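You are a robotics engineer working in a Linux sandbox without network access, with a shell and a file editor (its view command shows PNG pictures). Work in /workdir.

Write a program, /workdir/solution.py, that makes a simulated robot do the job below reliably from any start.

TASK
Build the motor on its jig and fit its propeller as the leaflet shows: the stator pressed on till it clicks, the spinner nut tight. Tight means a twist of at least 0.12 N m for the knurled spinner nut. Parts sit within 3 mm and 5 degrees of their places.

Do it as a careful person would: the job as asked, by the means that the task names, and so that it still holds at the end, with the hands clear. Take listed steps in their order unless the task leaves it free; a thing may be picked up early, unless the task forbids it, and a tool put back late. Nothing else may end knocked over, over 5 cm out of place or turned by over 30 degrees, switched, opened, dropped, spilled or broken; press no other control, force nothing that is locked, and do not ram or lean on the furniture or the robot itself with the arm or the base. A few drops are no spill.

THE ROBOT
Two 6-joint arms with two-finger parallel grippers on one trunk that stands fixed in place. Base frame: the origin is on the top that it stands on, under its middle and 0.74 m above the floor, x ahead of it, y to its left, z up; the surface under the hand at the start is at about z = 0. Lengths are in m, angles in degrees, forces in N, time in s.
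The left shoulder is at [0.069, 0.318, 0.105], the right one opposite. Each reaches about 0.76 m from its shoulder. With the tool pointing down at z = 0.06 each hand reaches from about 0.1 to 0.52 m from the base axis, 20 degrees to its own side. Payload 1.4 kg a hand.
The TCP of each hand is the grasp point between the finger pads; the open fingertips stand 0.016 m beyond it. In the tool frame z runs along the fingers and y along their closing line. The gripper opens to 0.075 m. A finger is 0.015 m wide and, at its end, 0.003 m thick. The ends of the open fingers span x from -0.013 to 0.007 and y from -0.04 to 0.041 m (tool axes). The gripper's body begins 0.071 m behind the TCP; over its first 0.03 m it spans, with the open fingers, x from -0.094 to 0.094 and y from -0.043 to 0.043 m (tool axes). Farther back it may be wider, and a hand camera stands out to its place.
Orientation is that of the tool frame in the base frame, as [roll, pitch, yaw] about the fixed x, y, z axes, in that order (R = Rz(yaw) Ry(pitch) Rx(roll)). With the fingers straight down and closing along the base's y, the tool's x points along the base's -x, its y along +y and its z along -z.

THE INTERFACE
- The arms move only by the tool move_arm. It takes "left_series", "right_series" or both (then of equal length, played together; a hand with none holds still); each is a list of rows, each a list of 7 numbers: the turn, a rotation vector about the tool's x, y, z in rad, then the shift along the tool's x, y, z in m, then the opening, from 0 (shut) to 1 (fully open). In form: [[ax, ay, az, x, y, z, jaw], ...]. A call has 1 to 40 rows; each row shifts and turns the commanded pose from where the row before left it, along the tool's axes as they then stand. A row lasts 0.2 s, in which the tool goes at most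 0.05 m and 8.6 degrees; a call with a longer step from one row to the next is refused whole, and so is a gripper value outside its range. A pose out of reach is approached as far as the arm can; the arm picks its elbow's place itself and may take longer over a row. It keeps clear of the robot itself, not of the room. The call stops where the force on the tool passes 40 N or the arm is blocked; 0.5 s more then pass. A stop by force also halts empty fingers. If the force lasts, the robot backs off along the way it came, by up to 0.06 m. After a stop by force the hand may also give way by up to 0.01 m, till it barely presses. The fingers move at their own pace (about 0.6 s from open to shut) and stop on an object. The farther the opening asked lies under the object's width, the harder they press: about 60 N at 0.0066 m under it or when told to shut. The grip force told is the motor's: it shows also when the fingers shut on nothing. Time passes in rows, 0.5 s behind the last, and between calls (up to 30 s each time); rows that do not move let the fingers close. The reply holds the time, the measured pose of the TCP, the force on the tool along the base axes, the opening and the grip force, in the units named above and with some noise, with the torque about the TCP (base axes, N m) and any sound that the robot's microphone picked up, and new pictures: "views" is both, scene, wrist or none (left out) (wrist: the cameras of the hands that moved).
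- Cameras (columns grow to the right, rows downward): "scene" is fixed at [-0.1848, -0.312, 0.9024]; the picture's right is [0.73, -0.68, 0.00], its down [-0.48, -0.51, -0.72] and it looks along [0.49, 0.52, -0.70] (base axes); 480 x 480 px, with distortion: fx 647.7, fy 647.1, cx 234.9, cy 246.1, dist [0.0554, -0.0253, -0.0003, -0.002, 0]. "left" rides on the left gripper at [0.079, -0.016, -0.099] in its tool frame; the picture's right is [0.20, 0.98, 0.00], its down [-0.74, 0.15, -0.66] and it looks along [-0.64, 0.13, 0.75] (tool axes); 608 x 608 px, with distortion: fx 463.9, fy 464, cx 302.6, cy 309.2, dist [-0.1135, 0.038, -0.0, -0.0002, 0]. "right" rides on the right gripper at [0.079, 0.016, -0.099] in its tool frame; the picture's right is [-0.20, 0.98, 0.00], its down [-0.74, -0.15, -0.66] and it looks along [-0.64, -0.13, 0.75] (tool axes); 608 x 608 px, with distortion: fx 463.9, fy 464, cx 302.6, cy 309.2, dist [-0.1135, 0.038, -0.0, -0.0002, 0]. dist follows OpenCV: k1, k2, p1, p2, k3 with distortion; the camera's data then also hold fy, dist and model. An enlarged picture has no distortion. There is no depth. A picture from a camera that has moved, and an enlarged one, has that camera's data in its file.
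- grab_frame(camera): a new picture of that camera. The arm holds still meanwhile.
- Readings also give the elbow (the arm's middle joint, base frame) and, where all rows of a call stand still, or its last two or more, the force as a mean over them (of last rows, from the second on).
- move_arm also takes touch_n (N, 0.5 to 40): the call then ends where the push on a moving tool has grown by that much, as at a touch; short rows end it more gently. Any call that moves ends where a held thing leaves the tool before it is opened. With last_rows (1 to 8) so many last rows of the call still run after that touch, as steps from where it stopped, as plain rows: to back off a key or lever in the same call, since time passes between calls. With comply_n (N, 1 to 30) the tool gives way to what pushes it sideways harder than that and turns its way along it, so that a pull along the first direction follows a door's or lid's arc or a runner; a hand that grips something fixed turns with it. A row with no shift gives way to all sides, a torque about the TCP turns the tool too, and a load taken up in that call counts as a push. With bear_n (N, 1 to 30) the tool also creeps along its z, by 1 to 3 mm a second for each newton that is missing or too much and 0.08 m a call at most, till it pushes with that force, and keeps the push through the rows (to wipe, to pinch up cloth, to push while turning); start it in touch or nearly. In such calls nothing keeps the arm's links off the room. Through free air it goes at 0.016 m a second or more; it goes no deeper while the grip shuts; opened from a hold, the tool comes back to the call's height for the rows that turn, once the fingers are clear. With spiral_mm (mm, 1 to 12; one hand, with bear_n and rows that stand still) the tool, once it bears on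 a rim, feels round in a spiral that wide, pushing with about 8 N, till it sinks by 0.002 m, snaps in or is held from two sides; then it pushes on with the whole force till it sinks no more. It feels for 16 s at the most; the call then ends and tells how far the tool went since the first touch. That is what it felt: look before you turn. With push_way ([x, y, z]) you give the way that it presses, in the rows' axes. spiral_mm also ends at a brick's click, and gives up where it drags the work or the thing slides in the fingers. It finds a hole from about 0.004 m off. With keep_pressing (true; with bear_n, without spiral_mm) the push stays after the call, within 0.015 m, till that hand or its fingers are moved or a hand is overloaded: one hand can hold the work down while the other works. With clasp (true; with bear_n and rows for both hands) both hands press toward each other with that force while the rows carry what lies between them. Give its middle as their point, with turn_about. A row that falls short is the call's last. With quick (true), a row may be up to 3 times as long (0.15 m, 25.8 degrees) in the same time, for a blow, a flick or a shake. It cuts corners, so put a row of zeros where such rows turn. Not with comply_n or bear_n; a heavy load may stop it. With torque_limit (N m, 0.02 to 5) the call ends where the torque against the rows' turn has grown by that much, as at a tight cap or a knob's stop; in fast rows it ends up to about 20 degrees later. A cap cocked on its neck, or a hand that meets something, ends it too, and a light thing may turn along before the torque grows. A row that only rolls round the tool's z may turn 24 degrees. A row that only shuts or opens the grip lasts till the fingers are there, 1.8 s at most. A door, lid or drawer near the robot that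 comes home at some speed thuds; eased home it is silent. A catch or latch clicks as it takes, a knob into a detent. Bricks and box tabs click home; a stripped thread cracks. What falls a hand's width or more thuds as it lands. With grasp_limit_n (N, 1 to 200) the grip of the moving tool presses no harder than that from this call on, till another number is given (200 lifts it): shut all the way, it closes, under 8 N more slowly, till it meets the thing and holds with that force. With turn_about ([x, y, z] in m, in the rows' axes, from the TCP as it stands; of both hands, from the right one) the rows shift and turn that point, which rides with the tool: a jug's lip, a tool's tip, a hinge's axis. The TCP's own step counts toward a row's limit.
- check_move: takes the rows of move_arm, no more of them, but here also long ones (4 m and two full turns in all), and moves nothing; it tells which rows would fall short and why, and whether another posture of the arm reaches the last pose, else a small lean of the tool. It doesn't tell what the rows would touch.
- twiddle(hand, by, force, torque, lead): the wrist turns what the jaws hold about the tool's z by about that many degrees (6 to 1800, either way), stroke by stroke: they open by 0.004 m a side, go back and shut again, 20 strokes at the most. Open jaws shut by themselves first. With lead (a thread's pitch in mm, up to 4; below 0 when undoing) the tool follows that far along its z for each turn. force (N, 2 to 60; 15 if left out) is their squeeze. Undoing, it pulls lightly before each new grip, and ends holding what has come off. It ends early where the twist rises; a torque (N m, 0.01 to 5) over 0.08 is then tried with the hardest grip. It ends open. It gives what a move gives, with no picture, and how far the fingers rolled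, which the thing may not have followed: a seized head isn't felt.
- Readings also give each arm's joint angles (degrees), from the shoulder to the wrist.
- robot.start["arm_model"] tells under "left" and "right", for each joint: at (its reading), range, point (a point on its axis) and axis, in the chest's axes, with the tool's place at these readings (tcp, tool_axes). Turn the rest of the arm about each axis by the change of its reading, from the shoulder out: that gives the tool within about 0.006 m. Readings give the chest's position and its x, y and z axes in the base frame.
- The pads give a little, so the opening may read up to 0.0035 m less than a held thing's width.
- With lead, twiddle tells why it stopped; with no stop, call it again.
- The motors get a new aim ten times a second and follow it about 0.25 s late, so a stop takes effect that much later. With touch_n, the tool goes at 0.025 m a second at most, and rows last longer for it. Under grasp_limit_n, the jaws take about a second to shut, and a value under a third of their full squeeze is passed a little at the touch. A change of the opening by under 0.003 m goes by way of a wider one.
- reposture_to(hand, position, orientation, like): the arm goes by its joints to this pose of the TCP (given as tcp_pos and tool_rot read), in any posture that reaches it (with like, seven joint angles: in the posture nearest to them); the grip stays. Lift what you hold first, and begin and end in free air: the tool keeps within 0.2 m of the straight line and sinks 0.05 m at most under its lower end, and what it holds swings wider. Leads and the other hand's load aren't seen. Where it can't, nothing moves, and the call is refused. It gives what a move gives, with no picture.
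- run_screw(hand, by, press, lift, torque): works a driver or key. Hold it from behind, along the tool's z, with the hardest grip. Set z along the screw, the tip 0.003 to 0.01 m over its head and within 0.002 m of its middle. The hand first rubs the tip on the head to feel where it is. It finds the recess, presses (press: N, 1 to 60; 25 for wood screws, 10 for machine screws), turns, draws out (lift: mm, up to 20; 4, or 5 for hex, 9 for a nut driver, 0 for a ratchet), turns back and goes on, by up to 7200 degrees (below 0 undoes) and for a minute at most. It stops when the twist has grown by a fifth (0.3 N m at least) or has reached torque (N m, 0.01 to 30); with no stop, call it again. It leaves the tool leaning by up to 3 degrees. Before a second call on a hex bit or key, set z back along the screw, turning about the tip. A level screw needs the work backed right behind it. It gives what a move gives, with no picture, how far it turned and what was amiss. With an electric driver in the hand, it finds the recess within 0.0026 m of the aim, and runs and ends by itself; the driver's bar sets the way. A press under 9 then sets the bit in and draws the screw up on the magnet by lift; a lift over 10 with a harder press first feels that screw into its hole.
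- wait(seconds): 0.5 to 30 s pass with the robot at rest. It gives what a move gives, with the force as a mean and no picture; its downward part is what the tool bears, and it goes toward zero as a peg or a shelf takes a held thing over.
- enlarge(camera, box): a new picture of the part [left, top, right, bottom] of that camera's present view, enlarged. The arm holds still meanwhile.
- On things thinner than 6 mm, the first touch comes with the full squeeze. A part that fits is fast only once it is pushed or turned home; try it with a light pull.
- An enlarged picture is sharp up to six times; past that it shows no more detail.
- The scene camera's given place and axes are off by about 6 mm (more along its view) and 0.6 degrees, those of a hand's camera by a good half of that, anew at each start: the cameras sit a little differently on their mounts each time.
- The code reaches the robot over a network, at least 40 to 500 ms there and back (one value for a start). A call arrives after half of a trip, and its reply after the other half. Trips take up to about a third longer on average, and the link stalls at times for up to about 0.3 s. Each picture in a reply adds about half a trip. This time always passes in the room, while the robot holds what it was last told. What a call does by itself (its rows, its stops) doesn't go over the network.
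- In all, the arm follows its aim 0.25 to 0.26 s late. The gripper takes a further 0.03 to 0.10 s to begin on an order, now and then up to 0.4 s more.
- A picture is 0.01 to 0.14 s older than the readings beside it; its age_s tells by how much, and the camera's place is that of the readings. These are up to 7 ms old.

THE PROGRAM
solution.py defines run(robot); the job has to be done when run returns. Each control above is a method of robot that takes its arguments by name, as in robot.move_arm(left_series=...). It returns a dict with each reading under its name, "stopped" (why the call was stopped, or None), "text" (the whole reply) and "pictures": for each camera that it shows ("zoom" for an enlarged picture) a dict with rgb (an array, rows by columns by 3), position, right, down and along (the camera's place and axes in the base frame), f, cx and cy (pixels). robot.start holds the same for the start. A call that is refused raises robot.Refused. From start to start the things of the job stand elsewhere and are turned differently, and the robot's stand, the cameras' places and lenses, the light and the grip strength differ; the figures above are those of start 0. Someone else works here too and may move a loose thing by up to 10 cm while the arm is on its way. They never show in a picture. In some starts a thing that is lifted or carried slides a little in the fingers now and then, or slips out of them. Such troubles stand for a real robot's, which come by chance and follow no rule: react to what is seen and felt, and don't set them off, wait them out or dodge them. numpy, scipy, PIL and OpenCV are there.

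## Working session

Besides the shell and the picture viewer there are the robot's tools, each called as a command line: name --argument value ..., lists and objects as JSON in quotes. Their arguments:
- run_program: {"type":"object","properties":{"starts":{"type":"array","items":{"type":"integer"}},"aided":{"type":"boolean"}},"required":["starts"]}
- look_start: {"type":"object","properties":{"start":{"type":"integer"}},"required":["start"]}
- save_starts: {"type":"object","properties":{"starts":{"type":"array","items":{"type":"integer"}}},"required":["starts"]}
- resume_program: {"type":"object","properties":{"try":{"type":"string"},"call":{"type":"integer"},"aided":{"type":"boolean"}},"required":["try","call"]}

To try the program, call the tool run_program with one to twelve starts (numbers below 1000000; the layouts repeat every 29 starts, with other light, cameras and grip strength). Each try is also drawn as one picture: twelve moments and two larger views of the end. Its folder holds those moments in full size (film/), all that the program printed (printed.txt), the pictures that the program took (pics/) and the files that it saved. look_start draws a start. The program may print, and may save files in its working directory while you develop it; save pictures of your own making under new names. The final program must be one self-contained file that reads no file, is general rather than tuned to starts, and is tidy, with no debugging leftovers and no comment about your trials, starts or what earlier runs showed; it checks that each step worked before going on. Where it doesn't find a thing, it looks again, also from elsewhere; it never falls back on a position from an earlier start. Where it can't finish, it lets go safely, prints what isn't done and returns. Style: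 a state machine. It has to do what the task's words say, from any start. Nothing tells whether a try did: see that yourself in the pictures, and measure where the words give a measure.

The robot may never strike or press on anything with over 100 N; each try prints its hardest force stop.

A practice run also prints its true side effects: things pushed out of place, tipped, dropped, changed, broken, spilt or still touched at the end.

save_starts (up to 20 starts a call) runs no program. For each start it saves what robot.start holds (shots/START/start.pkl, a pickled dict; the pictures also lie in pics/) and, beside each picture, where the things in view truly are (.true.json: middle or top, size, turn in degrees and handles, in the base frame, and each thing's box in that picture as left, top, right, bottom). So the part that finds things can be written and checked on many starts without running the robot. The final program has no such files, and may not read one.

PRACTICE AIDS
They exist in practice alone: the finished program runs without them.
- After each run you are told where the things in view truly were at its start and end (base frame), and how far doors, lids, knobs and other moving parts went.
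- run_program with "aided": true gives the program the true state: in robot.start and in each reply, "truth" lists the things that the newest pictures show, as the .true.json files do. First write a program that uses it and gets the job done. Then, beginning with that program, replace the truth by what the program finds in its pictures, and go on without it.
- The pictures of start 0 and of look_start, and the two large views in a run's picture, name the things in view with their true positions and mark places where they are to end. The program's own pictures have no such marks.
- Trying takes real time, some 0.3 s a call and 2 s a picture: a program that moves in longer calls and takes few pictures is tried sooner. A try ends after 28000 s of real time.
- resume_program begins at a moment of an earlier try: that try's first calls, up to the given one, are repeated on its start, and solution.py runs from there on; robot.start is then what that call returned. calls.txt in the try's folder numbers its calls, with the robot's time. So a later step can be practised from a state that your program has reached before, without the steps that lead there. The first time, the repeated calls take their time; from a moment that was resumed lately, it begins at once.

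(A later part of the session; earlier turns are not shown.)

```bash
cd /workdir; cat src/g_job.py
```

```text
# ---------------------------------------------------------------- the job

TIGHTENING_TORQUE, LEAST_TORQUE = 0.21, 0.17
RUNNING_DOWN = 1550 * DEG
MOST_SETBACKS, MOST_VIEWS = 10, 30


class State(Enum):
    WAKE = auto()      # raise the hands and calibrate their cameras
    SCOUT = auto()     # find the jig and the leaflet
    GAUGE = auto()     # calibrate the arms on the jig
    SURVEY = auto()    # find all the parts
    FIND = auto()      # search until the next part has been sighted
    INSPECT = auto()   # look at it closely and choose a grasp
    UNCOVER = auto()   # push aside a blade that stands over it
    GRASP = auto()
    RELAY = auto()     # set it down where the building arm can take it well
    FIT = auto()       # put it on the motor
    CHECK = auto()     # see that it is home
    SCREW = auto()     # one stroke of running the nut down
    BRACE = auto()     # hold the rotor with the other hand
    TIGHTEN = auto()   # one stroke of the nut against the held rotor
    ALIGN = auto()     # set the propeller as the leaflet shows it
    RECOVER = auto()   # free the hands after a setback
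    FINISH = auto()
    DONE = auto()


def at_height(frame, height, eye):
    """A picture tells a thing's direction better than its distance: move it along the line of sight to that height."""
    line = frame[:3, 3] - eye
    return shifted(frame, line * (height - frame[2, 3]) / line[2])


class Job:
    """The state machine. Each state is the method of that name, and gives the next state."""

    def __init__(self, robot):
        self.link = Link(robot)
        self.arms = [Arm(self.link, side) for side in ('left', 'right')]
        self.plan = Planner(self.arms)
        self.builder, self.helper = self.arms
        self.carrier, self.seen, self.axes, self.direct, self.offered = None, None, None, False, False
        self.pictures, self.focus, self.views, self.relays = [], None, 0, 0
        self.setbacks, self.resume, self.given_up, self.last_resorts = 0, None, False, 0
        self.blade_way, self.turned, self.way_out, self.stroke, self.strokes = None, 0.0, None, None, []
        self.clicked, self.tight, self.aligned = False, False, False

    def run(self):
        state = State.WAKE
        while state is not State.DONE:
            try:
                state = getattr(self, state.name.lower())()
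            except Exception as trouble:
                state = self.setback(state, trouble)

    @property
    def bench(self):
        return self.plan.bench

    @property
    def step(self):
        """The part that is next, and its height when it is home."""
        return STEPS[min(len(self.plan.motor), len(STEPS) - 1)]

    # -- looking

    def go(self, arm, goal):
        self.plan.park(self.plan.other(arm))
        self.plan.travel(arm, goal)

    def go_and_face(self, arm, point, distance, turn=0.0):
        self.go(arm, cheapest([self.plan.viewpoint(arm, point, distance, turn)], 'place to look from'))

    def look_about(self, arm, kinds):
        view = arm.look()
        self.bench.digest(view, arm.screens(), kinds)
        if self.pictures:
            self.pictures.append((arm, arm.read_pose(), view))
            view.maps.clear()
        jig = self.plan.jig if self.plan.jig is not None else getattr(self.bench.best(JIG), 'frame', None)
        if jig is not None:
            self.bench.find_leaflet(jig[:3, 3])
        if self.plan.motor:
            self.bench.forget(self.plan.jig[:3, 3], 0.02)

    def look_further(self, focus, radius, kinds):
        arm, tool = self.plan.next_view(focus, radius)
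        arm.opening = FULL_OPENING
        self.go(arm, tool)
        self.look_about(arm, kinds)
        self.views += 1

    def wanted(self):
        return [kind for kind in PARTS if any(kind is part for part, _ in STEPS[len(self.plan.motor):])]

    def match(self, view, kind, guess, spread, screens, tilt=0.03, may_lean=True):
        """The pose of a thing within spread of the guess, and how clearly it is there."""
        shape, sure = kind.shape, kind.clear + 0.25
        slack = (0.006, 0.006, min(spread, 0.012), tilt, tilt, 0.05 if shape.symmetry else tilt)
        best = locate(view, shape, [guess], spread, slack, screens)
        if best[1] < sure and shape.symmetry:
            guesses = [guess @ upright(0, 0, 0, turn) for turn in wrap(shape.turns, shape.symmetry * DEG)]
            best = clearest([best, locate(view, shape, guesses, spread, slack, screens)])
        if best[1] < sure:
            again = fit([view], shape, best[0], slack, screens)
            best = again if again[1] > best[1] + 0.1 else best
        if best[1] < sure and may_lean:
            start = swung(guess, guess[:3, 3], UP * (heading(best[0]) - heading(guess)))
            best = clearest([best, *kind.askew(view, start, spread, slack, screens)])
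        return best[:2]

    @staticmethod
    def close_view(arm, kind, guess, spread):
        return arm.look_at(carry(guess, (0, 0, kind.height / 2)), np.hypot(kind.radius, kind.height / 2) + spread + 0.002)

    def sight(self, arm, kind, guess, spread, screens=(), tilt=0.03):
        """Measure a thing from an enlarged picture, looking wider if it is not clear at once."""
        for reach in (spread, max(2.5 * spread, 0.012)):
            view = self.close_view(arm, kind, guess, reach)
            frame, support = self.match(view, kind, guess, reach, [*arm.screens(), *screens], tilt)
            if support > kind.clear - 0.1 * (tilt_of(frame) > LYING):
                return frame
        raise Trouble(f'the {kind.name} is not to be seen where it should be')

    def sight_blades(self, arm, guess, screens=()):
        """The propeller's pose, from a picture that takes in its blades."""
        view, shape = arm.look(), PROPELLER.outline
        guesses = [guess @ upright(0, 0, 0, turn) for turn in wrap(shape.turns, np.pi)]
        frame, support, _ = locate(view, shape, guesses, 0.005, (0.004, 0.004, 0.002, 0.03, 0.03, 0.05), [*arm.screens(), *screens])
        if support < 0.25:
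            raise Trouble("the propeller's blades are not to be seen")
        return frame

    def motor_screens(self, without=None):
        """What the jig and the parts on it hide."""
        parts = [(kind.cover, self.plan.jig @ frame) for kind, frame in self.plan.motor if kind is not without]
        return parts if without is FOOT else parts + [(JIG.cover, self.plan.jig)]

    def sight_motor(self, arm, spread, screens=()):
        """Measure the jig; gives its frame, moved over to the stud if the bell is on."""
        plan, parts = self.plan, dict(self.plan.motor)
        try:
            plan.jig = self.sight(arm, SEAT if parts else JIG, plan.jig, spread, [*self.motor_screens(FOOT), *screens], 0.02)
        except Trouble:
            if BELL not in parts:
                raise
            bell = self.sight(arm, BELL, plan.jig @ parts[BELL], spread, [*self.motor_screens(BELL), *screens])
            plan.jig = shifted(plan.jig, bell[:3, 3] - (plan.jig @ parts[BELL])[:3, 3])
        if BELL not in parts:
            return plan.jig
        guess = plan.jig @ parts[BELL]
        view = arm.look_at(carry(guess, (0, 0, 0.03)), 0.042)
        bell, support = self.match(view, BELL, guess, 0.002, [*arm.screens(), *self.motor_screens(BELL), *screens])
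        if support < BELL.clear:
            return plan.jig
        self.remember(BELL, bell)
        return pose(carry(bell, (0, 0, BELL.height)) - plan.jig[:3, 2] * NUT.mouth, plan.jig[:3, :3])

    def remember(self, kind, frame):
        self.plan.motor = [(part, inverse(self.plan.jig) @ frame if part is kind else old) for part, old in self.plan.motor]

    def sight_held(self, arm, screens=()):
        """Measure the held part, which may have slid or swung between the fingers."""
        if not arm.grips(arm.held):
            raise Trouble(f'the {arm.held.name} is no longer between the fingers')
        kind, frame, screens = arm.held, arm.tool @ arm.hold, [*arm.screens(), *screens]
        pivot, hinge, faint = carry(arm.tool, (0, 0, 0.012)), arm.tool[:3, 1], False
        swings = [swung(frame, pivot, hinge * angle * DEG) for angle in (-50, -36, -23, -11, 11, 23, 36, 50)]
        for guesses, spread, tilt in (([frame], 0.002, 0.03), ([frame], 0.008, 0.03), (swings, 0.005, 0.12)):
            view = self.close_view(arm, kind, frame, spread if len(guesses) == 1 else 0.01)
            found, support = clearest(self.match(view, kind, guess, spread, screens, tilt) for guess in guesses)
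            if support > kind.clear + 0.12 * faint:
                arm.hold = inverse(arm.tool) @ found
                return found
            faint |= support > 0.6 * kind.clear and np.linalg.norm(found[:3, 3] - frame[:3, 3]) < 0.002
        if not faint:
            raise Trouble(f'the {kind.name} is not to be seen between the fingers')
        return frame

    def compare(self, spread=0.003):
        """The frame of the motor's axis, and the held part's pose in it."""
        arm = self.builder
        part = self.sight_held(arm, self.motor_screens())
        axis = self.sight_motor(arm, spread, [(arm.held.cover, part)])
        return axis, inverse(axis) @ part

    # -- getting to know the bench

    def wake(self):
        scene = View(self.link.robot.start['pictures']['scene'])
        self.bench.digest(scene, [], [JIG], farthest=1.5)
        self.pictures = [(None, None, scene)]
        self.focus = self.bench.best(JIG).place if self.bench.best(JIG) else scene.on_plane(scene.centre, 0.0)
        for arm in self.arms:
            polar = to_polar(arm.base, arm.tool)
            high = arm.raised(polar[0], roll=polar[5])
            if arm.tool[2, 3] < 0.2:
                arm.move(from_polar(arm.base, polar + (0, -0.03, 0.05, -10 * DEG, 0, 0)), high)
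            arm.move(high)
        for arm in self.arms:
            self.plan.park(arm)
            for turn in (-25, -45, 0):
                if arm.calibrate_camera():
                    break
                self.go(arm, arm.raised(turn * DEG * arm.outward, 20 * DEG))
            else:
                raise Trouble(f'the {arm.side} camera does not show its fingertips clearly')
        self.bench.searched[:] = 0
        return State.SCOUT

    def scout(self):
        jig = self.bench.best(JIG)
        if jig and self.views >= 2 and (self.bench.leaflet or self.views >= 10):
            self.plan.jig = jig.frame
            self.builder, self.helper = sorted(self.arms, key=lambda arm: apart(arm.base, jig.place))
            return State.GAUGE
        if self.views >= 24:
            self.views = 0
            raise Trouble('the jig is not to be found')
        self.look_further(jig.place + (0.12, 0, 0) if jig else self.focus, 0.25, [JIG])
        return State.SCOUT

    def gauge(self):
        plan, looks = self.plan, []
        for arm, distance, turn in ((self.helper, 0.34, 80), (self.helper, 0.34, -80), (self.builder, 0.34, 80),
                                    (self.builder, 0.3, -80), (self.builder, 0.2, 0)):
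            turn += (0, 40, -40)[self.setbacks % 3]
            self.go_and_face(arm, carry(plan.jig, (0, 0, 0.02)), distance, turn * DEG)
            self.bench.sightings = []
            self.look_about(arm, [JIG])
            if self.bench.best(JIG):
                seen = self.sight(arm, JIG, self.bench.best(JIG).frame, 0.005, tilt=0.08)
                looks.append((arm, arm.read_pose(), inverse(arm.tool) @ seen))
                plan.jig = calibrate_arms(self.arms, looks, seen)
        if len(looks) < 4 or not self.bench.best(JIG):
            self.resume, self.views = State.SCOUT, 0
            raise Trouble('the jig is not to be seen from all sides')
        plan.jig = self.builder.tool @ looks[-1][2]
        leaflet, plan.bench = self.bench.leaflet, Bench(doubt=0.003)
        self.bench.leaflet = leaflet
        for arm, read, view in self.pictures:
            if arm:
                view.frame = arm.corrected(read) @ arm.mount
            self.bench.digest(view, [(gripper(round(FULL_OPENING / MM)), arm.corrected(read))] if arm else [], PARTS if arm else [])
            view.maps.clear()
        self.bench.find_leaflet(plan.jig[:3, 3])
        self.focus, self.views, self.setbacks, self.pictures = plan.jig[:3, 3], 0, 0, []
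        return State.SURVEY

    def survey(self):
        sure = [seen.kind for seen in self.bench.sightings if seen.merit > 0.5]
        if all(kind in sure for kind in PARTS) or self.views >= 12:
            self.views = 0
            return State.FIND
        self.look_further(self.focus, 0.35, PARTS)
        return State.SURVEY

    # -- fetching a part

    def find(self):
        kind, _ = self.step
        if self.views >= MOST_VIEWS:
            self.given_up = True
            raise Trouble(f'the {kind.name} is not to be found')
        self.seen = self.bench.best(kind)
        if self.seen and self.seen.merit > 0.48 - 0.025 * self.views:
            return State.INSPECT
        if self.views % 10 == 9:
            self.bench.mistakes, self.plan.visited = [], []
            self.bench.search_anew(self.focus)
            if self.offered:
                self.views += 1
                return State.CHECK
        self.bench.doubt = 0.003 if self.views < 6 else 0.02
        self.look_further(self.focus, 0.15 + 0.02 * self.views, self.wanted() if self.views < 6 else [kind])
        return State.FIND

    def choose_grasp(self, kind, frame, arms):
        """Straight to the jig if the building arm can; else the best grasp of any, to set the part down first."""
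        options = []
        if self.builder in arms:
            options.append((*self.plan.grasp(self.builder, kind, frame, True), self.builder, True))
        for arm in arms:
            cost, axes = self.plan.grasp(arm, kind, frame, False)
            options.append((cost + 2 + 3 * self.relays, axes, arm, False))
        self.axes, self.carrier, self.direct = cheapest(options, f'way to grasp the {kind.name}')

    def inspect(self):
        kind, expected = self.seen.kind, self.seen
        self.focus, turn = expected.place, (0, 60, -60)[(self.setbacks + len(self.bench.mistakes)) % 3] * DEG
        try:
            self.choose_grasp(kind, expected.frame, self.arms)
        except Trouble:
            self.carrier = min(self.arms, key=lambda arm: apart(arm.base, expected.place))
        options = []
        for arm in self.arms:
            arm.opening = FULL_OPENING
            cost, tool = self.plan.viewpoint(arm, expected.place + UP * kind.height / 2, 0.3 if kind is PROPELLER else 0.23, turn)
            options.append((cost + 4 * (arm is not self.carrier), arm, tool))
        try:
            arm, tool = cheapest(options, f'place to look at the {kind.name} from')
        except Trouble:
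            return self.discard(expected)
        self.go(arm, tool)
        self.bench.sightings = [seen for seen in self.bench.sightings if seen is not expected]
        self.look_about(arm, self.wanted())
< truncated lines 310-553 >
....plan.jig) @ arm.tool @ arm.hold)[2, 3] - rest
        for force in (9, 14, 20, 26) if kind is STATOR else (4, 7, 10, 14):
            arm.push(-UP * (left + force * MM - (arm.tool[2, 3] - arm.aim[2, 3])))
            left = self.compare()[1][2, 3] - rest
            self.clicked |= kind is STATOR and 'snap' in self.link.heard
            if left < kind.blur and (kind is not STATOR or self.clicked):
                return
            arm.push(*(0.003 * level_way(way * DEG) for way in (0, 120, 180, 240, 300, 0, 60, 180)), stride=0.002)
        raise Trouble(f'the {kind.name} does not go home')

    def start_thread(self, axis, yaw):
        """Set the nut on the stud and give it its first turn."""
        arm, plan = self.builder, self.plan
        for _ in range(3):
            self.tap_in(axis, yaw)
            _, last = plan.stroke(arm, -np.arcsin(arm.tool[2, 0]), plan.obstacles(arm, spare=plan.jig[:3, 3]))
            self.turned = np.clip((facing(arm.tool) - last + 0.5) % (2 * np.pi) - 0.5, 30 * DEG, 200 * DEG)
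            self.twist_nut((arm.tool @ arm.hold)[:3, 3], self.turned)
            if not self.comes_off():
                return
            arm.push(UP * 0.012)
        raise Trouble('the nut does not catch the thread')

    def comes_off(self):
        """Pull lightly; a nut that has caught stays down, or takes the rotor along."""
        arm = self.builder
        axis, pressed = self.compare()
        arm.push(UP * 0.008)
        nut = self.sight_held(arm, self.motor_screens())
        rise = nut[2, 3] - (axis @ pressed)[2, 3]
        guess, screens = self.plan.jig @ dict(self.plan.motor)[BELL], [*arm.screens(), *self.motor_screens(BELL), (NUT.cover, nut)]
        view = arm.look_at(carry(guess, (0, 0, 0.03)), 0.042)
        bell, support = clearest(self.match(view, BELL, shifted(guess, UP * lift), 0.002, screens) for lift in (0.0, rise))
        arm.push(-UP * 0.008)
        return support > BELL.clear + 0.15 and rise - (bell[2, 3] - guess[2, 3]) > 0.003

    def in_place(self, part):
        """Whether the step's part is home at that pose on the motor; the nut only has to stand on its thread."""
        kind, rest = self.step
        high = part[2, 3] - (kind.mouth if kind is NUT else rest)
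        return high < kind.blur + 0.001 and np.hypot(*part[:2, 3]) < 0.003 and tilt_of(part) < 6 * DEG

    def sight_fitted(self, axis):
        """The pose of the step's part on the motor, or None if it is not clearly there.

        A part that has gone on cannot lie off the axis, so a fit that does counts for less.
        """
        arm, (kind, rest), start = self.builder, self.step, axis
        if kind is PROPELLER:
            try:
                start = axis @ upright(0, 0, 0, heading(inverse(axis) @ self.sight_blades(arm, shifted(axis, UP * rest))))
            except Trouble:
                return None
        view = arm.look_at(carry(axis, (0, 0, (rest + kind.mouth + kind.height) / 2)), kind.radius + 0.018)
        screens, fits = [*arm.screens(), *self.motor_screens()], []
        for height in np.arange(rest, kind.mouth + 0.003, 0.005):
            frame, support = self.match(view, kind, start @ upright(0, 0, height), 0.002, screens, may_lean=height > kind.mouth - 0.01)
            part = inverse(axis) @ frame
            if part[2, 3] < kind.mouth - 0.002:
                support -= max(np.hypot(*part[:2, 3]) - MM, 0) / 0.01
            fits.append((support + 0.15 * self.in_place(part), support, frame))
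        _, support, frame = max(fits, key=lambda found: found[0])
        return frame if support > kind.clear + 0.08 else None

    def check(self):
        arm, (kind, rest) = self.builder, self.step
        arm.opening = FULL_OPENING
        for turn in ((0, 70), (-35, 35), (-70, 0))[self.setbacks % 3]:
            self.go_and_face(arm, carry(self.plan.jig, (0, 0, rest)), 0.2, turn * DEG)
            axis = self.sight_motor(arm, 0.005)
            frame = self.sight_fitted(axis)
            if frame is not None:
                break
        else:
            self.bench.search_anew(axis[:3, 3])
            self.resume = State.FIND
            raise Trouble(f'the {kind.name} is not to be seen on the motor')
        if not self.in_place(inverse(axis) @ frame):
            if kind not in (BEARING, SPACER) or frame[2, 3] - axis[2, 3] > kind.mouth - kind.height + 0.002:
                self.seen, self.resume = Sighting(kind, frame, 1.0), State.GRASP
                self.choose_grasp(kind, frame, [arm])
            raise Trouble(f'the {kind.name} does not sit in its place')
        self.plan.motor.append((kind, inverse(self.plan.jig) @ frame))
        self.bench.sightings = [seen for seen in self.bench.sightings if seen.kind in self.wanted()]
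        self.bench.mistakes, self.offered = [], False
        self.plan.visited, self.plan.grasps_tried, self.plan.shyness = [], [], 0.0
        self.focus, self.views, self.setbacks, self.relays = axis[:3, 3], 0, 0, 0
        return State.SCREW if kind is NUT else State.FIND

    # -- the nut

    def sight_nut(self, guess, spread, tilt=0.03):
        """Measure the nut on the motor, whose height is about known from how far it has been turned."""
        arm, jig = self.builder, self.plan.jig
        frame = self.sight(arm, NUT, guess, spread, self.motor_screens(NUT), tilt)
        height = jig[2, 3] + np.interp(self.turned, (0, RUNNING_DOWN), (NUT.mouth, dict(STEPS)[NUT])) + 0.001
        frame = at_height(frame, np.clip(frame[2, 3], height - 0.002, height + 0.002), (arm.tool @ arm.mount)[:3, 3])
        if apart(frame[:3, 3], jig[:3, 3]) > 0.012:
            raise Trouble('the nut is not to be seen on the axis')
        return upright(*frame[:3, 3])

    def twist_nut(self, middle, angle, pace=7 * DEG, press=0.008, **options):
        """Turn the gripped nut clockwise, pressing lightly; gives whether the torque limit ended the turn."""
        arm = self.builder
        start = shifted(arm.tool, -UP * press)
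        arm.follow((start, 0.003))
        turns = np.linspace(0, -angle, int(abs(angle) / pace) + 2)[1:]
        stopped = arm.follow(*((swung(start, middle, UP * turn), 0.02) for turn in turns), **options)
        arm.relax()
        return stopped

    def turn_nut(self, stroke, angle=np.inf, torque=TIGHTENING_TORQUE, **options):
        """Grip the nut, turn it clockwise by up to that angle, and let go; gives how far it went and whether it was stopped."""
        arm, (lean, first, last) = self.builder, stroke
        angle = min(angle, first - last)
        first = (first + last + angle) / 2
        axes, frame = fingers_down(first, lean), self.plan.jig @ dict(self.plan.motor)[NUT]
        arm.opening = NUT.width + 0.014
        if np.linalg.norm(arm.tool[:3, 3] - carry(frame, (0, 0, 0.022))) < 0.015:
            azimuth = arm.azimuth(frame[:3, 3])
            now = first + wrap(facing(arm.tool) - azimuth) - wrap(first - azimuth)
            yaws = np.linspace(now, first, int(abs(first - now) / (7 * DEG)) + 2)
            arm.move(*(tipped(carry(frame, (0, 0, NUT.tips + 0.003)), fingers_down(yaw, lean)) for yaw in yaws))
        else:
            frame = self.come_over(arm, NUT, frame, axes, self.sight_nut)
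        frame = self.close_on(arm, NUT, frame, axes, self.sight_nut)
        self.remember(NUT, frame)
        before, middle = facing(arm.tool), frame[:3, 3] - arm.tool[:3, 1] * (inverse(arm.tool) @ frame)[1, 3]
        stopped = self.twist_nut(middle, angle, torque_limit=torque, **options)
        arm.set_jaws(NUT.width + 0.014)
        return wrap(before - facing(arm.tool) - angle / 2) + angle / 2, stopped

    def screw(self):
        """Pressing keeps the rotor from turning along until the nut is down."""
        if self.turned >= RUNNING_DOWN:
            return State.BRACE
        self.plan.park(self.helper)
        angle, stopped = self.turn_nut(self.plan.free_stroke(self.builder), RUNNING_DOWN - self.turned + 30 * DEG, press=0.011)
        self.turned += angle
        return State.BRACE if stopped else State.SCREW

    def look_down(self):
        """Measure the motor from above; gives the propeller's turn on the jig."""
        arm, plan = self.builder, self.plan
        arm.move(plan.aloft(arm, arm.tool, 0.125), stride=0.02)
        arm.opening = FULL_OPENING
        self.go_and_face(arm, carry(plan.jig, (0, 0, 0.08)), 0.22, (0, 60, -60)[self.setbacks % 3] * DEG)
        axis = self.sight_motor(arm, 0.005)
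        if NUT in dict(plan.motor):
            guess = axis @ upright(0, 0, dict(plan.motor)[NUT][2, 3])
            self.remember(NUT, self.sight(arm, NUT, guess, 0.004, self.motor_screens(NUT)))
        frame = self.sight_blades(arm, axis @ upright(0, 0, dict(STEPS)[PROPELLER]), self.motor_screens(PROPELLER))
        self.remember(PROPELLER, frame)
        return heading(inverse(plan.jig) @ frame)

    def set_blades(self, goal, tolerance):
        """The nut, once it is down, turns the rotor and the propeller along; it is only ever turned clockwise."""
        for _ in range(6):
            miss = (self.look_down() - goal + tolerance) % np.pi - tolerance
            if miss < tolerance:
                return
            self.turn_nut(self.plan.free_stroke(self.builder), miss, pace=(5 if miss > 30 * DEG else 2) * DEG, press=0.004)
        raise Trouble('the propeller does not turn along with the nut')

    def brace(self):
        """Grip the bell from the side with the other hand, between the blades."""
        arm, plan = self.helper, self.plan
        arm.opening = BELL.width + 0.014
        yaw, self.stroke = plan.bracing(arm, self.builder)
        plan.braces_tried.append(yaw)
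        self.set_blades(yaw - heading(plan.jig), 10 * DEG)
        start = shifted(on_bell(plan.jig, yaw, 0.05), UP * 0.012)
        self.go(arm, plan.aloft(arm, start, CRUISE - 0.02))
        arm.settle(start, 0.01)
        axis = self.sight(arm, PROFILE, plan.jig, 0.012, tilt=0.08)
        self.way_out, self.strokes = shifted(on_bell(axis, yaw, 0.05), UP * 0.012), []
        arm.settle(on_bell(axis, yaw, 0.02), 0.006)
        for _ in range(6):
            axis = self.sight(arm, PROFILE, axis, 0.005, tilt=0.04)
            miss = on_bell(axis, yaw)[:3, 3] - arm.tool[:3, 3]
            if np.hypot(miss[0], miss[1]) < 0.0025 and abs(miss[2]) < 0.004:
                break
            arm.move(on_bell(axis, yaw), stride=0.003)
        arm.set_jaws(0)
        if not arm.grips(BELL):
            raise Trouble('the fingers did not close on the bell')
        arm.relax()
        return State.TIGHTEN

    def release_brace(self):
        if self.way_out is not None:
            arm, back, self.way_out = self.helper, self.way_out, None
            arm.set_jaws(BELL.width + 0.014)
            arm.move(back, stride=0.006)
            arm.move(self.plan.aloft(arm, back, CRUISE), stride=0.015)

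    def tighten(self):
        """The nut is tight when it stops the hand twice running, and hardly moves the second time."""
        torque = TIGHTENING_TORQUE if self.setbacks < 2 else LEAST_TORQUE
        if self.strokes.count(True) == 1 and self.strokes[-1]:
            torque += 0.05
        angle, stopped = self.turn_nut(self.stroke, torque=torque, pace=2.5 * DEG)
        self.strokes.append(stopped)
        if not self.helper.grips(BELL):
            raise Trouble('the fingers have slipped off the bell')
        if self.strokes[-2:] == [True, True] and angle < 10 * DEG:
            self.tight = True
            return State.ALIGN
        if len(self.strokes) > 15:
            raise Trouble('the nut does not come tight')
        return State.TIGHTEN

    def align(self):
        self.release_brace()
        self.plan.park(self.helper)
        self.set_blades(self.blade_way, 3 * DEG)
        self.aligned = True
        if dict(self.plan.motor)[NUT][2, 3] > dict(STEPS)[NUT] + 0.0025:
            self.tight, self.aligned, self.resume = False, False, State.BRACE
            raise Trouble('the nut has stopped before it is down')
        return State.FINISH

    # -- setbacks and the end

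    def setback(self, state, trouble):
        print(f'{state.name}: {trouble}')
        self.setbacks += 1
        if isinstance(trouble, Blocked):
            self.plan.shyness += 0.012
        if state is State.FINISH:
            self.last_resorts += 1
            return State.FINISH if self.last_resorts < 4 else self.report()
        if self.resume is None and state is State.GRASP and apart(self.seen.place, self.plan.jig[:3, 3]) < 0.02:
            self.resume = State.CHECK if self.setbacks < 4 else State.FIND
        if self.resume is None:
            self.resume = {State.INSPECT: State.FIND, State.GRASP: State.FIND, State.RELAY: State.FIND,
                           State.FIT: State.CHECK, State.TIGHTEN: State.BRACE}.get(state, state)
        return State.FINISH if self.given_up or self.setbacks > MOST_SETBACKS else State.RECOVER

    def on_motor(self, arm):
        """Whether the held part is so far on that lifting it might take the motor apart."""
        part = inverse(self.plan.jig) @ arm.tool @ arm.hold
        return np.hypot(*part[:2, 3]) < 0.004 and part[2, 3] < arm.held.mouth + (0.0035 if arm.held is NUT else -arm.held.catch)

    def back_off(self, arm):
        """Rise clear of the work; gives whether the hand still has a part."""
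        if arm.held and arm.grips(arm.held) and not self.on_motor(arm):
            arm.relax()
            self.rise(arm, 0.03, 0.004)
            return True
        if arm.held:
            self.focus = arm.tool[:3, 3]
            self.bench.search_anew(self.focus)
        if not arm.parked:
            self.let_go(arm, 0.03)
        return False

    def recover(self):
        """A part still in the hand is set down and taken anew."""
        self.release_brace()
        laden = [arm for arm in self.arms if self.back_off(arm)]
        state, self.resume = self.resume, None
        if laden:
            self.carrier = laden[0]
            return State.FIT if state is State.FIT else State.RELAY
        return State.CHECK if state is State.FIT else state

    def finish(self):
        """Leave both hands empty and clear; a part that cannot be carried off is set down where it is."""
        self.release_brace()
        for arm in self.arms:
            if self.last_resorts == 0 and self.back_off(arm):
                self.set_down(arm)
            elif arm.held:
                arm.touch_down()
                self.let_go(arm, 0.03)
        for arm in self.arms:
            self.plan.park(arm)
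        return self.report()

    def report(self):
        undone = [f'fit the {kind.name}' for kind, _ in STEPS[len(self.plan.motor):]]
        undone += [] if self.tight else ['tighten the nut']
        undone += [] if self.aligned else ['set the propeller square']
        print('Not done: ' + ', '.join(undone) if undone else 'The motor is built and its nut is tight.')
        return State.DONE


def run(robot):
    Job(robot).run()
```

```bash
cd /workdir; sed -n 305,560p src/g_job.py
```

```text
        except Trouble:
            return self.discard(expected)
        self.go(arm, tool)
        self.bench.sightings = [seen for seen in self.bench.sightings if seen is not expected]
        self.look_about(arm, self.wanted())
        near = [seen.frame for seen in self.bench.sightings if seen.kind is kind and apart(seen.place, expected.place) < 0.035]
        try:
            frame = self.sight(arm, kind, near[0] if near else expected.frame, 0.01, self.motor_screens())
            if kind is PROPELLER:
                frame = upright(*frame[:3, 3], heading(self.sight_blades(arm, frame)))
        except Trouble:
            return self.discard(expected)
        if kind is PROPELLER and self.blade_way is None:
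            self.blade_way = np.round((heading(frame) - heading(self.plan.jig)) / (np.pi / 2)) * np.pi / 2
        self.seen = Sighting(kind, frame, 1.0)
        self.bench.forget(self.seen.place, 0.015)
        self.bench.note(self.seen)
        if self.under_a_blade():
            return State.UNCOVER
        self.choose_grasp(kind, frame, self.arms)
        return State.GRASP

    def under_a_blade(self):
        return self.plan.blade_gap(self.seen.place) < 0.04

    def uncover(self):
        arm, plan = self.builder, self.plan
        self.look_down()
        if not self.under_a_blade():
            return State.INSPECT
        arm.opening = 0.0
        tools = plan.sweep(arm, plan.jig @ dict(plan.motor)[PROPELLER])
        plan.travel(arm, plan.aloft(arm, tools[0], 0.1))
        arm.settle(tools[0], 0.008)
        arm.move(*tools[1:], stride=0.004)
        self.look_down()
        if self.under_a_blade():
            raise Trouble(f'a blade still stands over the {self.seen.kind.name}')
        return State.INSPECT

    def discard(self, sighting):
        """The part is not where it seemed to be: it has been moved, or it never was there."""
        self.bench.forget(sighting.place, 0.02)
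        self.bench.mistakes.append(Sighting(sighting.kind, sighting.frame, min(sighting.merit, 0.55)))
        self.bench.search_anew(sighting.place)
        self.views += 1
        return State.FIND

    def close_on(self, arm, kind, frame, axes, measure):
        """Lower the open fingers round a thing that they are just over, and shut them; gives its pose."""
        aim = arm.aim
        for _ in range(3):
            skew = skew_of(inverse(pose(rotation=axes)) @ frame)
            sink = 0.6 * kind.radius * np.sin(skew) if kind in (*RINGS, NUT) and tilt_of(frame) > LEANING else 0.0
            normal = frame[:3, 2] if tilt_of(frame) < LYING else UP
            goal = tipped(carry(frame, (0, 0, kind.tips + 0.003 * np.sin(skew))) - UP * sink, axes)
            if arm.tool[2, 3] > goal[2, 3] + 0.004:
                arm.move(shifted(goal, UP * 0.002), stride=0.008)
            arm.lower_to(goal[:3, 3], 0.3 * kind.leeway + 0.3 * MM, normal)
            before, frame = frame, measure(frame, 0.003, tilt=0.02)
            miss = arm.tool[:3, 3] - goal[:3, 3] + before[:3, 3] - frame[:3, 3]
            if np.hypot(miss[0], miss[1]) < 0.003 and abs(miss @ normal) < 0.6 * kind.leeway + 0.3 * MM:
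                break
        if arm.aim is not aim:
            arm.ease()
        arm.set_jaws(0)
        if not arm.grips(kind):
            raise Trouble(f'the fingers did not close on the {kind.name}')
        return frame

    def come_over(self, arm, kind, frame, axes, measure):
        """Bring the open fingers to just over where they will grip; gives the thing's pose."""
        hover = self.plan.aloft(arm, tipped(carry(frame, (0, 0, kind.tips)), axes), frame[2, 3] + kind.height + 0.016)
        self.plan.travel(arm, hover)
        frame = measure(frame, 0.008)
        arm.settle(tipped(carry(frame, (0, 0, kind.tips)) + UP * (min(kind.height, 0.02) - kind.tips + 0.007), axes), 0.02)
        return measure(frame, 0.003)

    def grasp(self):
        arm, kind = self.carrier, self.seen.kind
        self.plan.grasps_tried.append((arm, self.seen.place, facing(self.axes)))
        self.plan.park(self.plan.other(arm))
        arm.opening = min(kind.width + 0.02, FULL_OPENING)
        measure = partial(self.sight, arm, kind, screens=self.motor_screens())
        frame = self.come_over(arm, kind, self.seen.frame, self.axes, measure)
        for last in (False, False, True):
            frame = self.close_on(arm, kind, frame, self.axes, measure)
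            hold = pinched(kind, inverse(arm.tool) @ frame)
            frame = arm.tool @ hold
            if last or tilt_of(frame) > LEANING or abs(carry(inverse(hold), (0, 0, FINGERTIP))[2] - kind.tips) < kind.leeway:
                break
            arm.set_jaws(kind.width + 0.02)
        arm.held, arm.hold = kind, hold
        if not arm.lift():
            arm.held = None
            raise Trouble(f'the {kind.name} does not come free')
        self.bench.forget(frame[:3, 3], 0.02)
        frame = self.sight_held(arm)
        if LEANING < tilt_of(frame) < LYING:
            arm.move(self.plan.aloft(arm, holding(arm.hold, frame[:3, 3] + UP * 0.02, facing(arm.tool)), 0.0), stride=0.01)
        self.plan.grasps_tried.pop()
        self.views = 0
        return State.FIT if self.direct and self.held_well(arm) else State.RELAY

    def rise(self, arm, height, stride):
        """Go up by that much, or as far as the robot lets the arm."""
        with suppress(Blocked):
            arm.move(self.plan.aloft(arm, arm.tool, arm.lowest(arm.tool) + height), stride=stride)

    def let_go(self, arm, height):
        spare = 0.007 if arm.held in (BEARING, SPACER) else 0.016
        arm.relax()
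        arm.set_jaws(arm.reading('grip_width') + spare)
        arm.held = None
        self.rise(arm, height, 0.015)

    def set_down(self, arm):
        """Stand the held part on bare mat, looking at the place first."""
        kind, goal = arm.held, None
        for _ in range(3):
            before, goal = goal, self.plan.resting_place(arm, self.builder)
            if before is not None and apart(before[:3, 3], goal[:3, 3]) < 0.03:
                break
            self.go(arm, self.plan.aloft(arm, goal, CRUISE))
            try:
                self.sight_held(arm)
            except Trouble:
                if not arm.grips(kind):
                    raise
            view = arm.look()
            self.bench.map_ground(view, view.in_plain_sight([*arm.screens(), (kind.cover, arm.tool @ arm.hold)], 24))
        arm.settle(shifted(goal, UP * 0.014), 0.015)
        arm.touch_down()
        frame = arm.tool @ arm.hold
        self.let_go(arm, kind.height + 0.01)
        return upright(*frame[:2, 3], 0, heading(frame))

    def relay(self):
        kind = self.carrier.held
        self.seen = Sighting(kind, self.set_down(self.carrier), 1.0)
        self.bench.note(self.seen)
        self.relays += 1
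        if self.relays > 4:
            raise Trouble(f'the {kind.name} cannot be taken so that it can be fitted')
        return State.INSPECT

    # -- putting it on

    def fit(self):
        arm, (kind, rest) = self.builder, self.step
        cost, yaw = self.plan.fitting(arm, kind, arm.hold, self.plan.obstacles(arm, spare=self.plan.jig[:3, 3]), margin=0)
        if not np.isfinite(cost):
            return State.RELAY
        self.go(arm, holding(arm.hold, carry(self.plan.jig, (0, 0, kind.mouth + 0.014)), yaw))
        axis, _ = self.compare(0.006)
        if not self.held_well(arm):
            return State.RELAY
        self.offered = True
        if kind is STATOR:
            self.hook_on(axis, yaw)
        elif kind is NUT:
            self.start_thread(axis, yaw)
        else:
            self.tap_in(axis, yaw)
        if kind not in (BEARING, SPACER, NUT):
            self.push_home(rest)
        self.let_go(arm, 0.025 if kind is not BELL else 0.045)
        return State.CHECK

    @staticmethod
    def held_well(arm):
        """Whether the part has stayed about where it was gripped."""
        kind, tips = arm.held, carry(inverse(arm.hold), (0, 0, FINGERTIP))
        lowest = kind.catch + 0.2 * MM if kind in (BEARING, SPACER) else kind.tips - kind.leeway - 0.004
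        highest = kind.tips + max(0.006, 2 * kind.leeway)
        return skew_of(arm.hold) < kind.lean + 8 * DEG and np.hypot(*tips[:2]) < 0.007 and lowest < tips[2] < highest

    def tap_in(self, axis, yaw):
        """Set the part on the mouth again and again, correcting by sight, till it slips in."""
        arm, kind = self.builder, self.builder.held
        force = 0.012 if kind is BELL else 0.005 if kind in (BEARING, SPACER, NUT) else 0.007

        def goal(height):
            point = carry(axis, (0, 0, kind.mouth + height))
            tool = holding(arm.hold, point, yaw, axis[:3, 2])
            twist = wrap(heading(axis) - heading(tool @ arm.hold), np.pi / 2) if kind is FOOT else 0.0
            return swung(tool, point, UP * twist)

        arm.settle(goal(0.008))
        miss = goal(0.003)[:3, 3] - arm.tool[:3, 3]
        arm.tap(miss, 0.006, 0.006 - miss[2])
        axis, part = self.compare()
        press = force + np.clip(arm.tool[2, 3] - arm.aim[2, 3], -0.002, 0.002)
        lift, drop, gain = 0.006, 0.006 + part[2, 3] - kind.mouth + force, 0.8
        for attempt in range(12):
            twist = -wrap(heading(part), np.pi / 2) if kind is FOOT else 0.0
            arm.tap(-gain * axis[:3, :2] @ part[:2, 3], lift, drop, 0.7 * twist)
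            axis, part = self.compare()
            if 1.2 * MM < kind.mouth - part[2, 3] < kind.catch:
                arm.push(-UP * 0.003)
                axis, part = self.compare()
            if kind is PROPELLER and kind.mouth - part[2, 3] < kind.catch and arm.tool[2, 3] - arm.aim[2, 3] > press - force + 0.0025:
                part = at_height(part, kind.mouth, (inverse(axis) @ arm.tool @ arm.mount)[:3, 3])
            depth, aside = kind.mouth - part[2, 3], np.hypot(*part[:2, 3])
            if kind is NUT and max(aside - 0.7 * MM, -depth - 2 * MM) < 0.3 * MM * attempt:
                return
            if kind is not NUT and depth > kind.catch and aside < 0.003:
                return
            if np.linalg.norm(arm.tool[:3, 3] - arm.aim[:3, 3]) > force + 0.015:
                break
            lift, gain = force + 0.008, 0.7
            drop = lift + np.clip(press - (arm.tool[2, 3] - arm.aim[2, 3]) - depth, -0.004, 0.004)
        raise Trouble(f'the {kind.name} does not slip on')

    def hook_on(self, axis, yaw):
        """Bring the stator in tilted, hook the low side of its bore on the tube, and swing it level."""
        arm, tilt = self.builder, 9 * DEG
        for attempt in range(6):
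            low = level_way(arm.azimuth(axis[:3, 3]) + (np.pi, np.pi / 2)[attempt % 2])
            hinge = np.cross(UP, low)

            def goal(height, aside):
                point = carry(axis, (0, 0, STATOR.mouth)) + UP * height + low * aside
                return swung(holding(arm.hold, point, yaw, axis[:3, 2]), point, hinge * tilt)

            arm.move(goal(0.011, 0.011))
            arm.move(goal(0.008, 0.010))
            axis, _ = self.compare()
            arm.push(goal(0.004, 0.007)[:3, 3] - arm.tool[:3, 3], stride=0.001)
            for _ in range(3):
                if arm.tool[2, 3] > goal(0.005, 0.007)[2, 3]:
                    arm.push(UP * (goal(0.004, 0.007)[2, 3] - arm.tool[2, 3]))
            axis, _ = self.compare()
            arm.push(goal(0, 0.003)[:3, 3] - arm.tool[:3, 3], -0.010 * low - 0.003 * UP, stride=0.001)
            middle = (arm.aim @ arm.hold)[:3, 3]
            arm.follow((shifted(swung(arm.aim, middle, -hinge * tilt), 0.002 * (low - UP)), 0.0006))
            axis, part = self.compare()
            if STATOR.mouth - part[2, 3] > STATOR.catch and np.hypot(*part[:2, 3]) < 0.002:
                arm.follow((pose((*arm.tool[:2, 3], arm.aim[2, 3]), arm.aim[:3, :3]), 0.002))
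                return
            arm.relax()
            arm.push(UP * 0.014, stride=0.003)
        raise Trouble('the stator does not slip on')

    def push_home(self, rest):
        """Push the part down till it is home; the stator must also click."""
        arm, kind = self.builder, self.builder.held
        self.link.heard.discard('snap')
        left = (inverse(self.plan.jig) @ arm.tool @ arm.hold)[2, 3] - rest
        for force in (9, 14, 20, 26) if kind is STATOR else (4, 7, 10, 14):
            arm.push(-UP * (left + force * MM - (arm.tool[2, 3] - arm.aim[2, 3])))
            left = self.compare()[1][2, 3] - rest
            self.clicked |= kind is STATOR and 'snap' in self.link.heard
            if left < kind.blur and (kind is not STATOR or self.clicked):
                return
            arm.push(*(0.003 * level_way(way * DEG) for way in (0, 120, 180, 240, 300, 0, 60, 180)), stride=0.002)
```

```bash
cd /workdir; cat xg.py; cat src/a_geom.py | sed -n 1,60p
```

```text
# ================================================================ development wrappers
import pickle, time, os, traceback
np.set_printoptions(precision=2, suppress=True, linewidth=200)
_out=open('out.txt','w'); _n=[0]; J=[None]
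def now(): return J[0].link.state['t'] if J[0] else 0
def say(*a): print(f'{now():6.1f}',*a,file=_out,flush=True)
def mm(v): return np.round(np.asarray(v)*1e3,1)
def ax(F): return np.round(F[:2,2]/DEG,1)
def snap(tag,view,items=(),screens=(),**extra):
    _n[0]+=1; im=np.clip(view.rgb*1.3,0,255).astype(np.uint8)
    for k,(shape,frame) in enumerate(items):
        for p in Trace(view,shape,frame,screens).pixels: cv2.circle(im,tuple(int(round(c*16)) for c in p),14,[(255,0,255),(0,255,0)][k%2],-1,cv2.LINE_AA,4)
    cv2.putText(im,f'{_n[0]} {tag}',(5,18),0,0.6,(255,255,255),2)
    cv2.imwrite(f's{_n[0]:03d}.jpg',im[...,::-1]); return _n[0]
def wrap_method(cls,name,after=None,before=None):
    f=getattr(cls,name)
    def g(self,*a,**k):
        if before: before(self,*a,**k)
        r=f(self,*a,**k)
        if after: after(self,r,*a,**k)
        return r
    setattr(cls,name,g)
for s_ in State:
    if s_ is not State.DONE: wrap_method(Job,s_.name.lower(),before=lambda self,s_=s_:say('==',s_.name,self.step[0].name))
wrap_method(Job,'setback',before=lambda self,state,t:say('!! TROUBLE',state.name,t,'' if isinstance(t,Trouble) else traceback.format_exc()))
def _match(self,r,view,kind,guess,spread,screens,tilt=0,may_lean=0):
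    n=snap(f'{kind.name} {r[1]:.2f}',view,[(kind.shape,r[0])],screens)
    say(f'   #{n}',kind.name,mm(r[0][:3,3]),'tilt',ax(r[0]),'yaw',round(heading(r[0])/DEG,1),'sup',round(r[1],2),'moved',mm(r[0][:3,3]-guess[:3,3]))
    if r[1]<kind.clear+.1 or kind is NUT and tilt_of(r[0])>.3: pickle.dump(dict(rgb=view.rgb,focal=view.focal,centre=view.centre,dist=view.dist,frame=view.frame,guess=guess,found=r[0],kind=kind.name,tools=[(a.tool,a.reading('grip_width')) for a in self.arms],jig=self.plan.jig,motor=[(k.name,f) for k,f in self.plan.motor]),open(f's{n:03d}.pkl','wb'))
wrap_method(Job,'match',_match)
def _cmp(self,r,*a):
    arm=self.builder; D=r[1]; say('REL',arm.held.name,mm(D[:3,3]),ax(D),'yaw',round(wrap(heading(D),np.pi/2)/DEG,1),'hold',mm(arm.hold[:3,3]),ax(arm.hold),'lag',mm(arm.tool[:3,3]-arm.aim[:3,3]),'F',arm.reading('contact_force'))
wrap_method(Job,'compare',_cmp)
_last=[None]
wrap_method(Arm,'look',lambda self,r:_last.__setitem__(0,r))
def _about(self,r,arm,kinds):
    v=_last[0]; n=snap('about',v,[(s.kind.outline,s.frame) for s in self.bench.sightings],arm.screens())
    say(f'   #{n} about',arm.side,np.round(arm.reading('joint angles')),'leaflet',bool(self.bench.leaflet),' '.join(f"{s.kind.name.split()[-1][:4]}{np.round(s.place[:2]*1e3).astype(int)}{s.merit:.2f}/{tilt_of(s.frame)/DEG:.0f}" for s in self.bench.sightings if s.merit>.35))
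wrap_method(Job,'look_about',_about)
_loc=locate; _sup=[0]
def locate(*a,**k):
    r=_loc(*a,**k); _sup[0]=r[1]; return r
def _blades(self,r,arm,guess,screens=()):
    say('   blades',mm(r[:3,3]),ax(r),round(heading(r)/DEG,1),'sup',round(_sup[0],2))
wrap_method(Job,'sight_blades',_blades)
wrap_method(Job,'choose_grasp',lambda self,r,kind,frame,arms:say('   grasp by',self.carrier.side,'direct',self.direct,'roll',round(wrap(facing(self.axes)-self.carrier.azimuth(frame[:3,3]))/DEG),'lean',round(-np.arcsin(self.axes[2,0])/DEG),'skew',round(skew_of(inverse(pose(rotation=self.axes))@frame)/DEG),'slope',round(np.arcsin(self.axes[2,1])/DEG),'strip',self.bench.strip_way(frame[:3,3]) if kind in RINGS else ''))
wrap_method(Job,'close_on',lambda self,r,arm,kind,*a:say('   closed',mm((inverse(arm.tool)@r)[:3,3]),'w',mm(arm.reading('grip_width')),arm.reading('finger_force')))
wrap_method(Job,'turn_nut',lambda self,r,*a,**k:say('   nut turned',round(r[0]/DEG,1),r[1],'total',round(self.turned/DEG)))
wrap_method(Planner,'viewpoint',lambda self,r,arm,*a:r[0]>4 and say('   viewpoint cost',arm.side,round(r[0],1)))
def _wedge(self,*a):
    h=self.helper; tips=carry(inverse(self.plan.jig),carry(h.tool,(0,0,FINGERTIP)))
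    say('   wedge tips',mm(tips),'r',mm(np.hypot(*tips[:2])),'dip',round(-np.arcsin(h.tool[2,2])/DEG,1),'roll',round(np.arcsin(h.tool[2,1])/DEG,1),'low',mm(h.lowest(h.tool)),'w',mm(h.reading('grip_width')),'F',h.reading('contact_force'),'T',h.reading('wrist_torque'),'stroke',np.round(np.array(self.stroke or 0)/DEG))
wrap_method(Job,'tighten',_wedge,_wedge)
def _pressed(self,r,*a):
    _wedge(self); v=self.helper.look(); snap('wedge',v)
    v=View(self.link.call('grab_frame',camera='scene')['pictures']['scene']); c=np.clip(v.project(carry(self.plan.jig,(0,0,.05))),45,435)
    snap('scene',View(self.link.call('enlarge',camera='scene',box=[int(e) for e in (*(c-45),*(c+45))])['pictures']['zoom']))
wrap_method(Job,'brace',_pressed)
wrap_method(Arm,'follow',lambda self,r,*a,**k:J[0].way_out is not None and self is J[0].helper and _wedge(J[0]))
wrap_method(Job,'comes_off',lambda self,r:say('   comes off',r))
wrap_method(Job,'gauge',lambda self,r:say('   offsets',*[np.r_[a.offsets[0]/DEG,a.offsets[1:3]/MM,a.offsets[3:]/DEG] for a in self.arms],mm(self.plan.jig[:3,3]),ax(self.plan.jig)))
def _route(self,r,arm,goal):
    ends=[arm.tool,*r,goal]; P=[p for a,b in zip(ends,ends[1:]) for p in arm.way(a,b,.03)]; O=self.obstacles(arm)
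    say('   route',arm.side,len(r),'stops to',mm(goal[:3,3]),'crowd',round(max(self.crowding(arm,p,O) for p in P),2),'slack',round(min(arm.slack(p) for p in P),1))
wrap_method(Planner,'route',_route)
def _call(self,r,control,**k):
    if control=='move_arm':
        t=' | '.join(l for l in r['text'].split('\n') if not l.startswith(('left_','right_','chest','t:')) and 'joints allow' not in l)[:400]
        side='left' if 'left_series' in k else 'right'; F=np.array(r[side+'_contact_force'])
        if t.strip() or r['stopped'] or len(k)>1 or np.linalg.norm(F)>16: say('   reply',side,t,'F',F,'T',r[side+'_wrist_torque'],'roll',r[side+'_joint angles'][-1])
wrap_method(Link,'call',_call)
def run(robot):
    J[0]=job=Job(robot)
    try: job.run()
    except Exception: say(traceback.format_exc()); print(traceback.format_exc())
    import resource; say('END cpu',round(time.process_time()),'rss',resource.getrusage(resource.RUSAGE_SELF).ru_maxrss//1024)
PROBE=0
def truth(self):
    T={t['name'].split()[-1]:t for t in [t for c in ('scene',self.builder.side) for t in self.link.call('grab_frame',camera=c).get('truth',[])]}
    g=lambda k:(T[k].get('yaw'),T[k].get('centre')[2]) if k in T else None
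    return f"nut {g('nut')} bell {g('bell')} washer {g('washer')} prop {g('propeller')}"
_plain=Job.tighten
def _tighten(self):
    r=_plain(self); say('   TRUTH',truth(self))
    if r is not State.ALIGN or getattr(self,'probed',0): return r
    self.probed=1; arm=self.builder; lean,first,last=self.stroke
    for ul in (0.07,0.1,0.13,0.16,0.2):
        fr=self.plan.jig@dict(self.plan.motor)[NUT]; axes=fingers_down(first-12*DEG,lean)
        arm.move(tipped(carry(fr,(0,0,NUT.tips+.003)),axes)); fr=self.close_on(arm,NUT,fr,axes,self.sight_nut); b=facing(arm.tool)
        s2=self.twist_nut(fr[:3,3]-arm.tool[:3,1]*(inverse(arm.tool)@fr)[1,3],-12*DEG,pace=.7*DEG,torque_limit=ul)
        a=wrap(facing(arm.tool)-b); arm.set_jaws(0.036)
        say('   PROBE UNDO',ul,s2,round(a/DEG,1),truth(self))
        if not s2: break
    self.strokes=[]; self.tight=False
    return State.TIGHTEN
if PROBE: Job.tighten=_tighten
MOST_SETBACKS=7

_follow=Arm.follow
def _watch(self,*legs,**k):
    job=J[0]; plan=job.plan if job else None
    if plan and PROPELLER in dict(plan.motor) and NUT not in dict(plan.motor):
        hull=Hull(carry(plan.jig@dict(plan.motor)[PROPELLER],PROPELLER.skin)/MM); poses=[self.aim]
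        for goal,stride in legs: poses+=self.way(poses[-1],goal,max(stride,.015))
        g=[(hull.gap(np.vstack(self.hand(p)+self.limbs(p)[2])).min(),k_) for k_,p in enumerate(poses) if apart(p[:3,3],plan.jig[:3,3])>.03]
        if g and min(g)[0]<.011: say('   NEARBLADE',self.side,mm(min(g)[0]),'at',mm(poses[min(g)[1]][:3,3]))
    return _follow(self,*legs,**k)
Arm.follow=_watch
from contextlib import suppress
from enum import Enum, auto
from functools import cached_property, lru_cache, partial
from itertools import product

import cv2
import numpy as np
from scipy.optimize import least_squares
from scipy.spatial import ConvexHull
from scipy.spatial.transform import Rotation

MM = 1e-3
DEG = np.pi / 180
UP = np.array([0.0, 0.0, 1.0])


# ---------------------------------------------------------------- rigid poses

def pose(position=(0, 0, 0), rotation=None):
    out = np.eye(4)
    out[:3, 3] = position
    if rotation is not None:
        out[:3, :3] = rotation
    return out


def spin(vector):
    return cv2.Rodrigues(np.asarray(vector, float))[0]


def spin_vector(rotation):
    return Rotation.from_matrix(rotation).as_rotvec()


def upright(x, y, z, yaw=0.0):
    return pose((x, y, z), spin(UP * yaw))


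def inverse(frame):
    return pose(-frame[:3, :3].T @ frame[:3, 3], frame[:3, :3].T)


def carry(frame, points):
    return np.asarray(points, float) @ frame[:3, :3].T + frame[:3, 3]


def shifted(frame, offset):
    return pose(frame[:3, 3] + offset, frame[:3, :3])


def unit(vector):
    return vector / (np.linalg.norm(vector, axis=-1, keepdims=True) + 1e-12)


def turn_between(a, b):
    axis = np.cross(a, b)
    return spin(unit(axis) * np.arctan2(np.linalg.norm(axis), np.dot(a, b)))


def wrap(angle, period=2 * np.pi):
```

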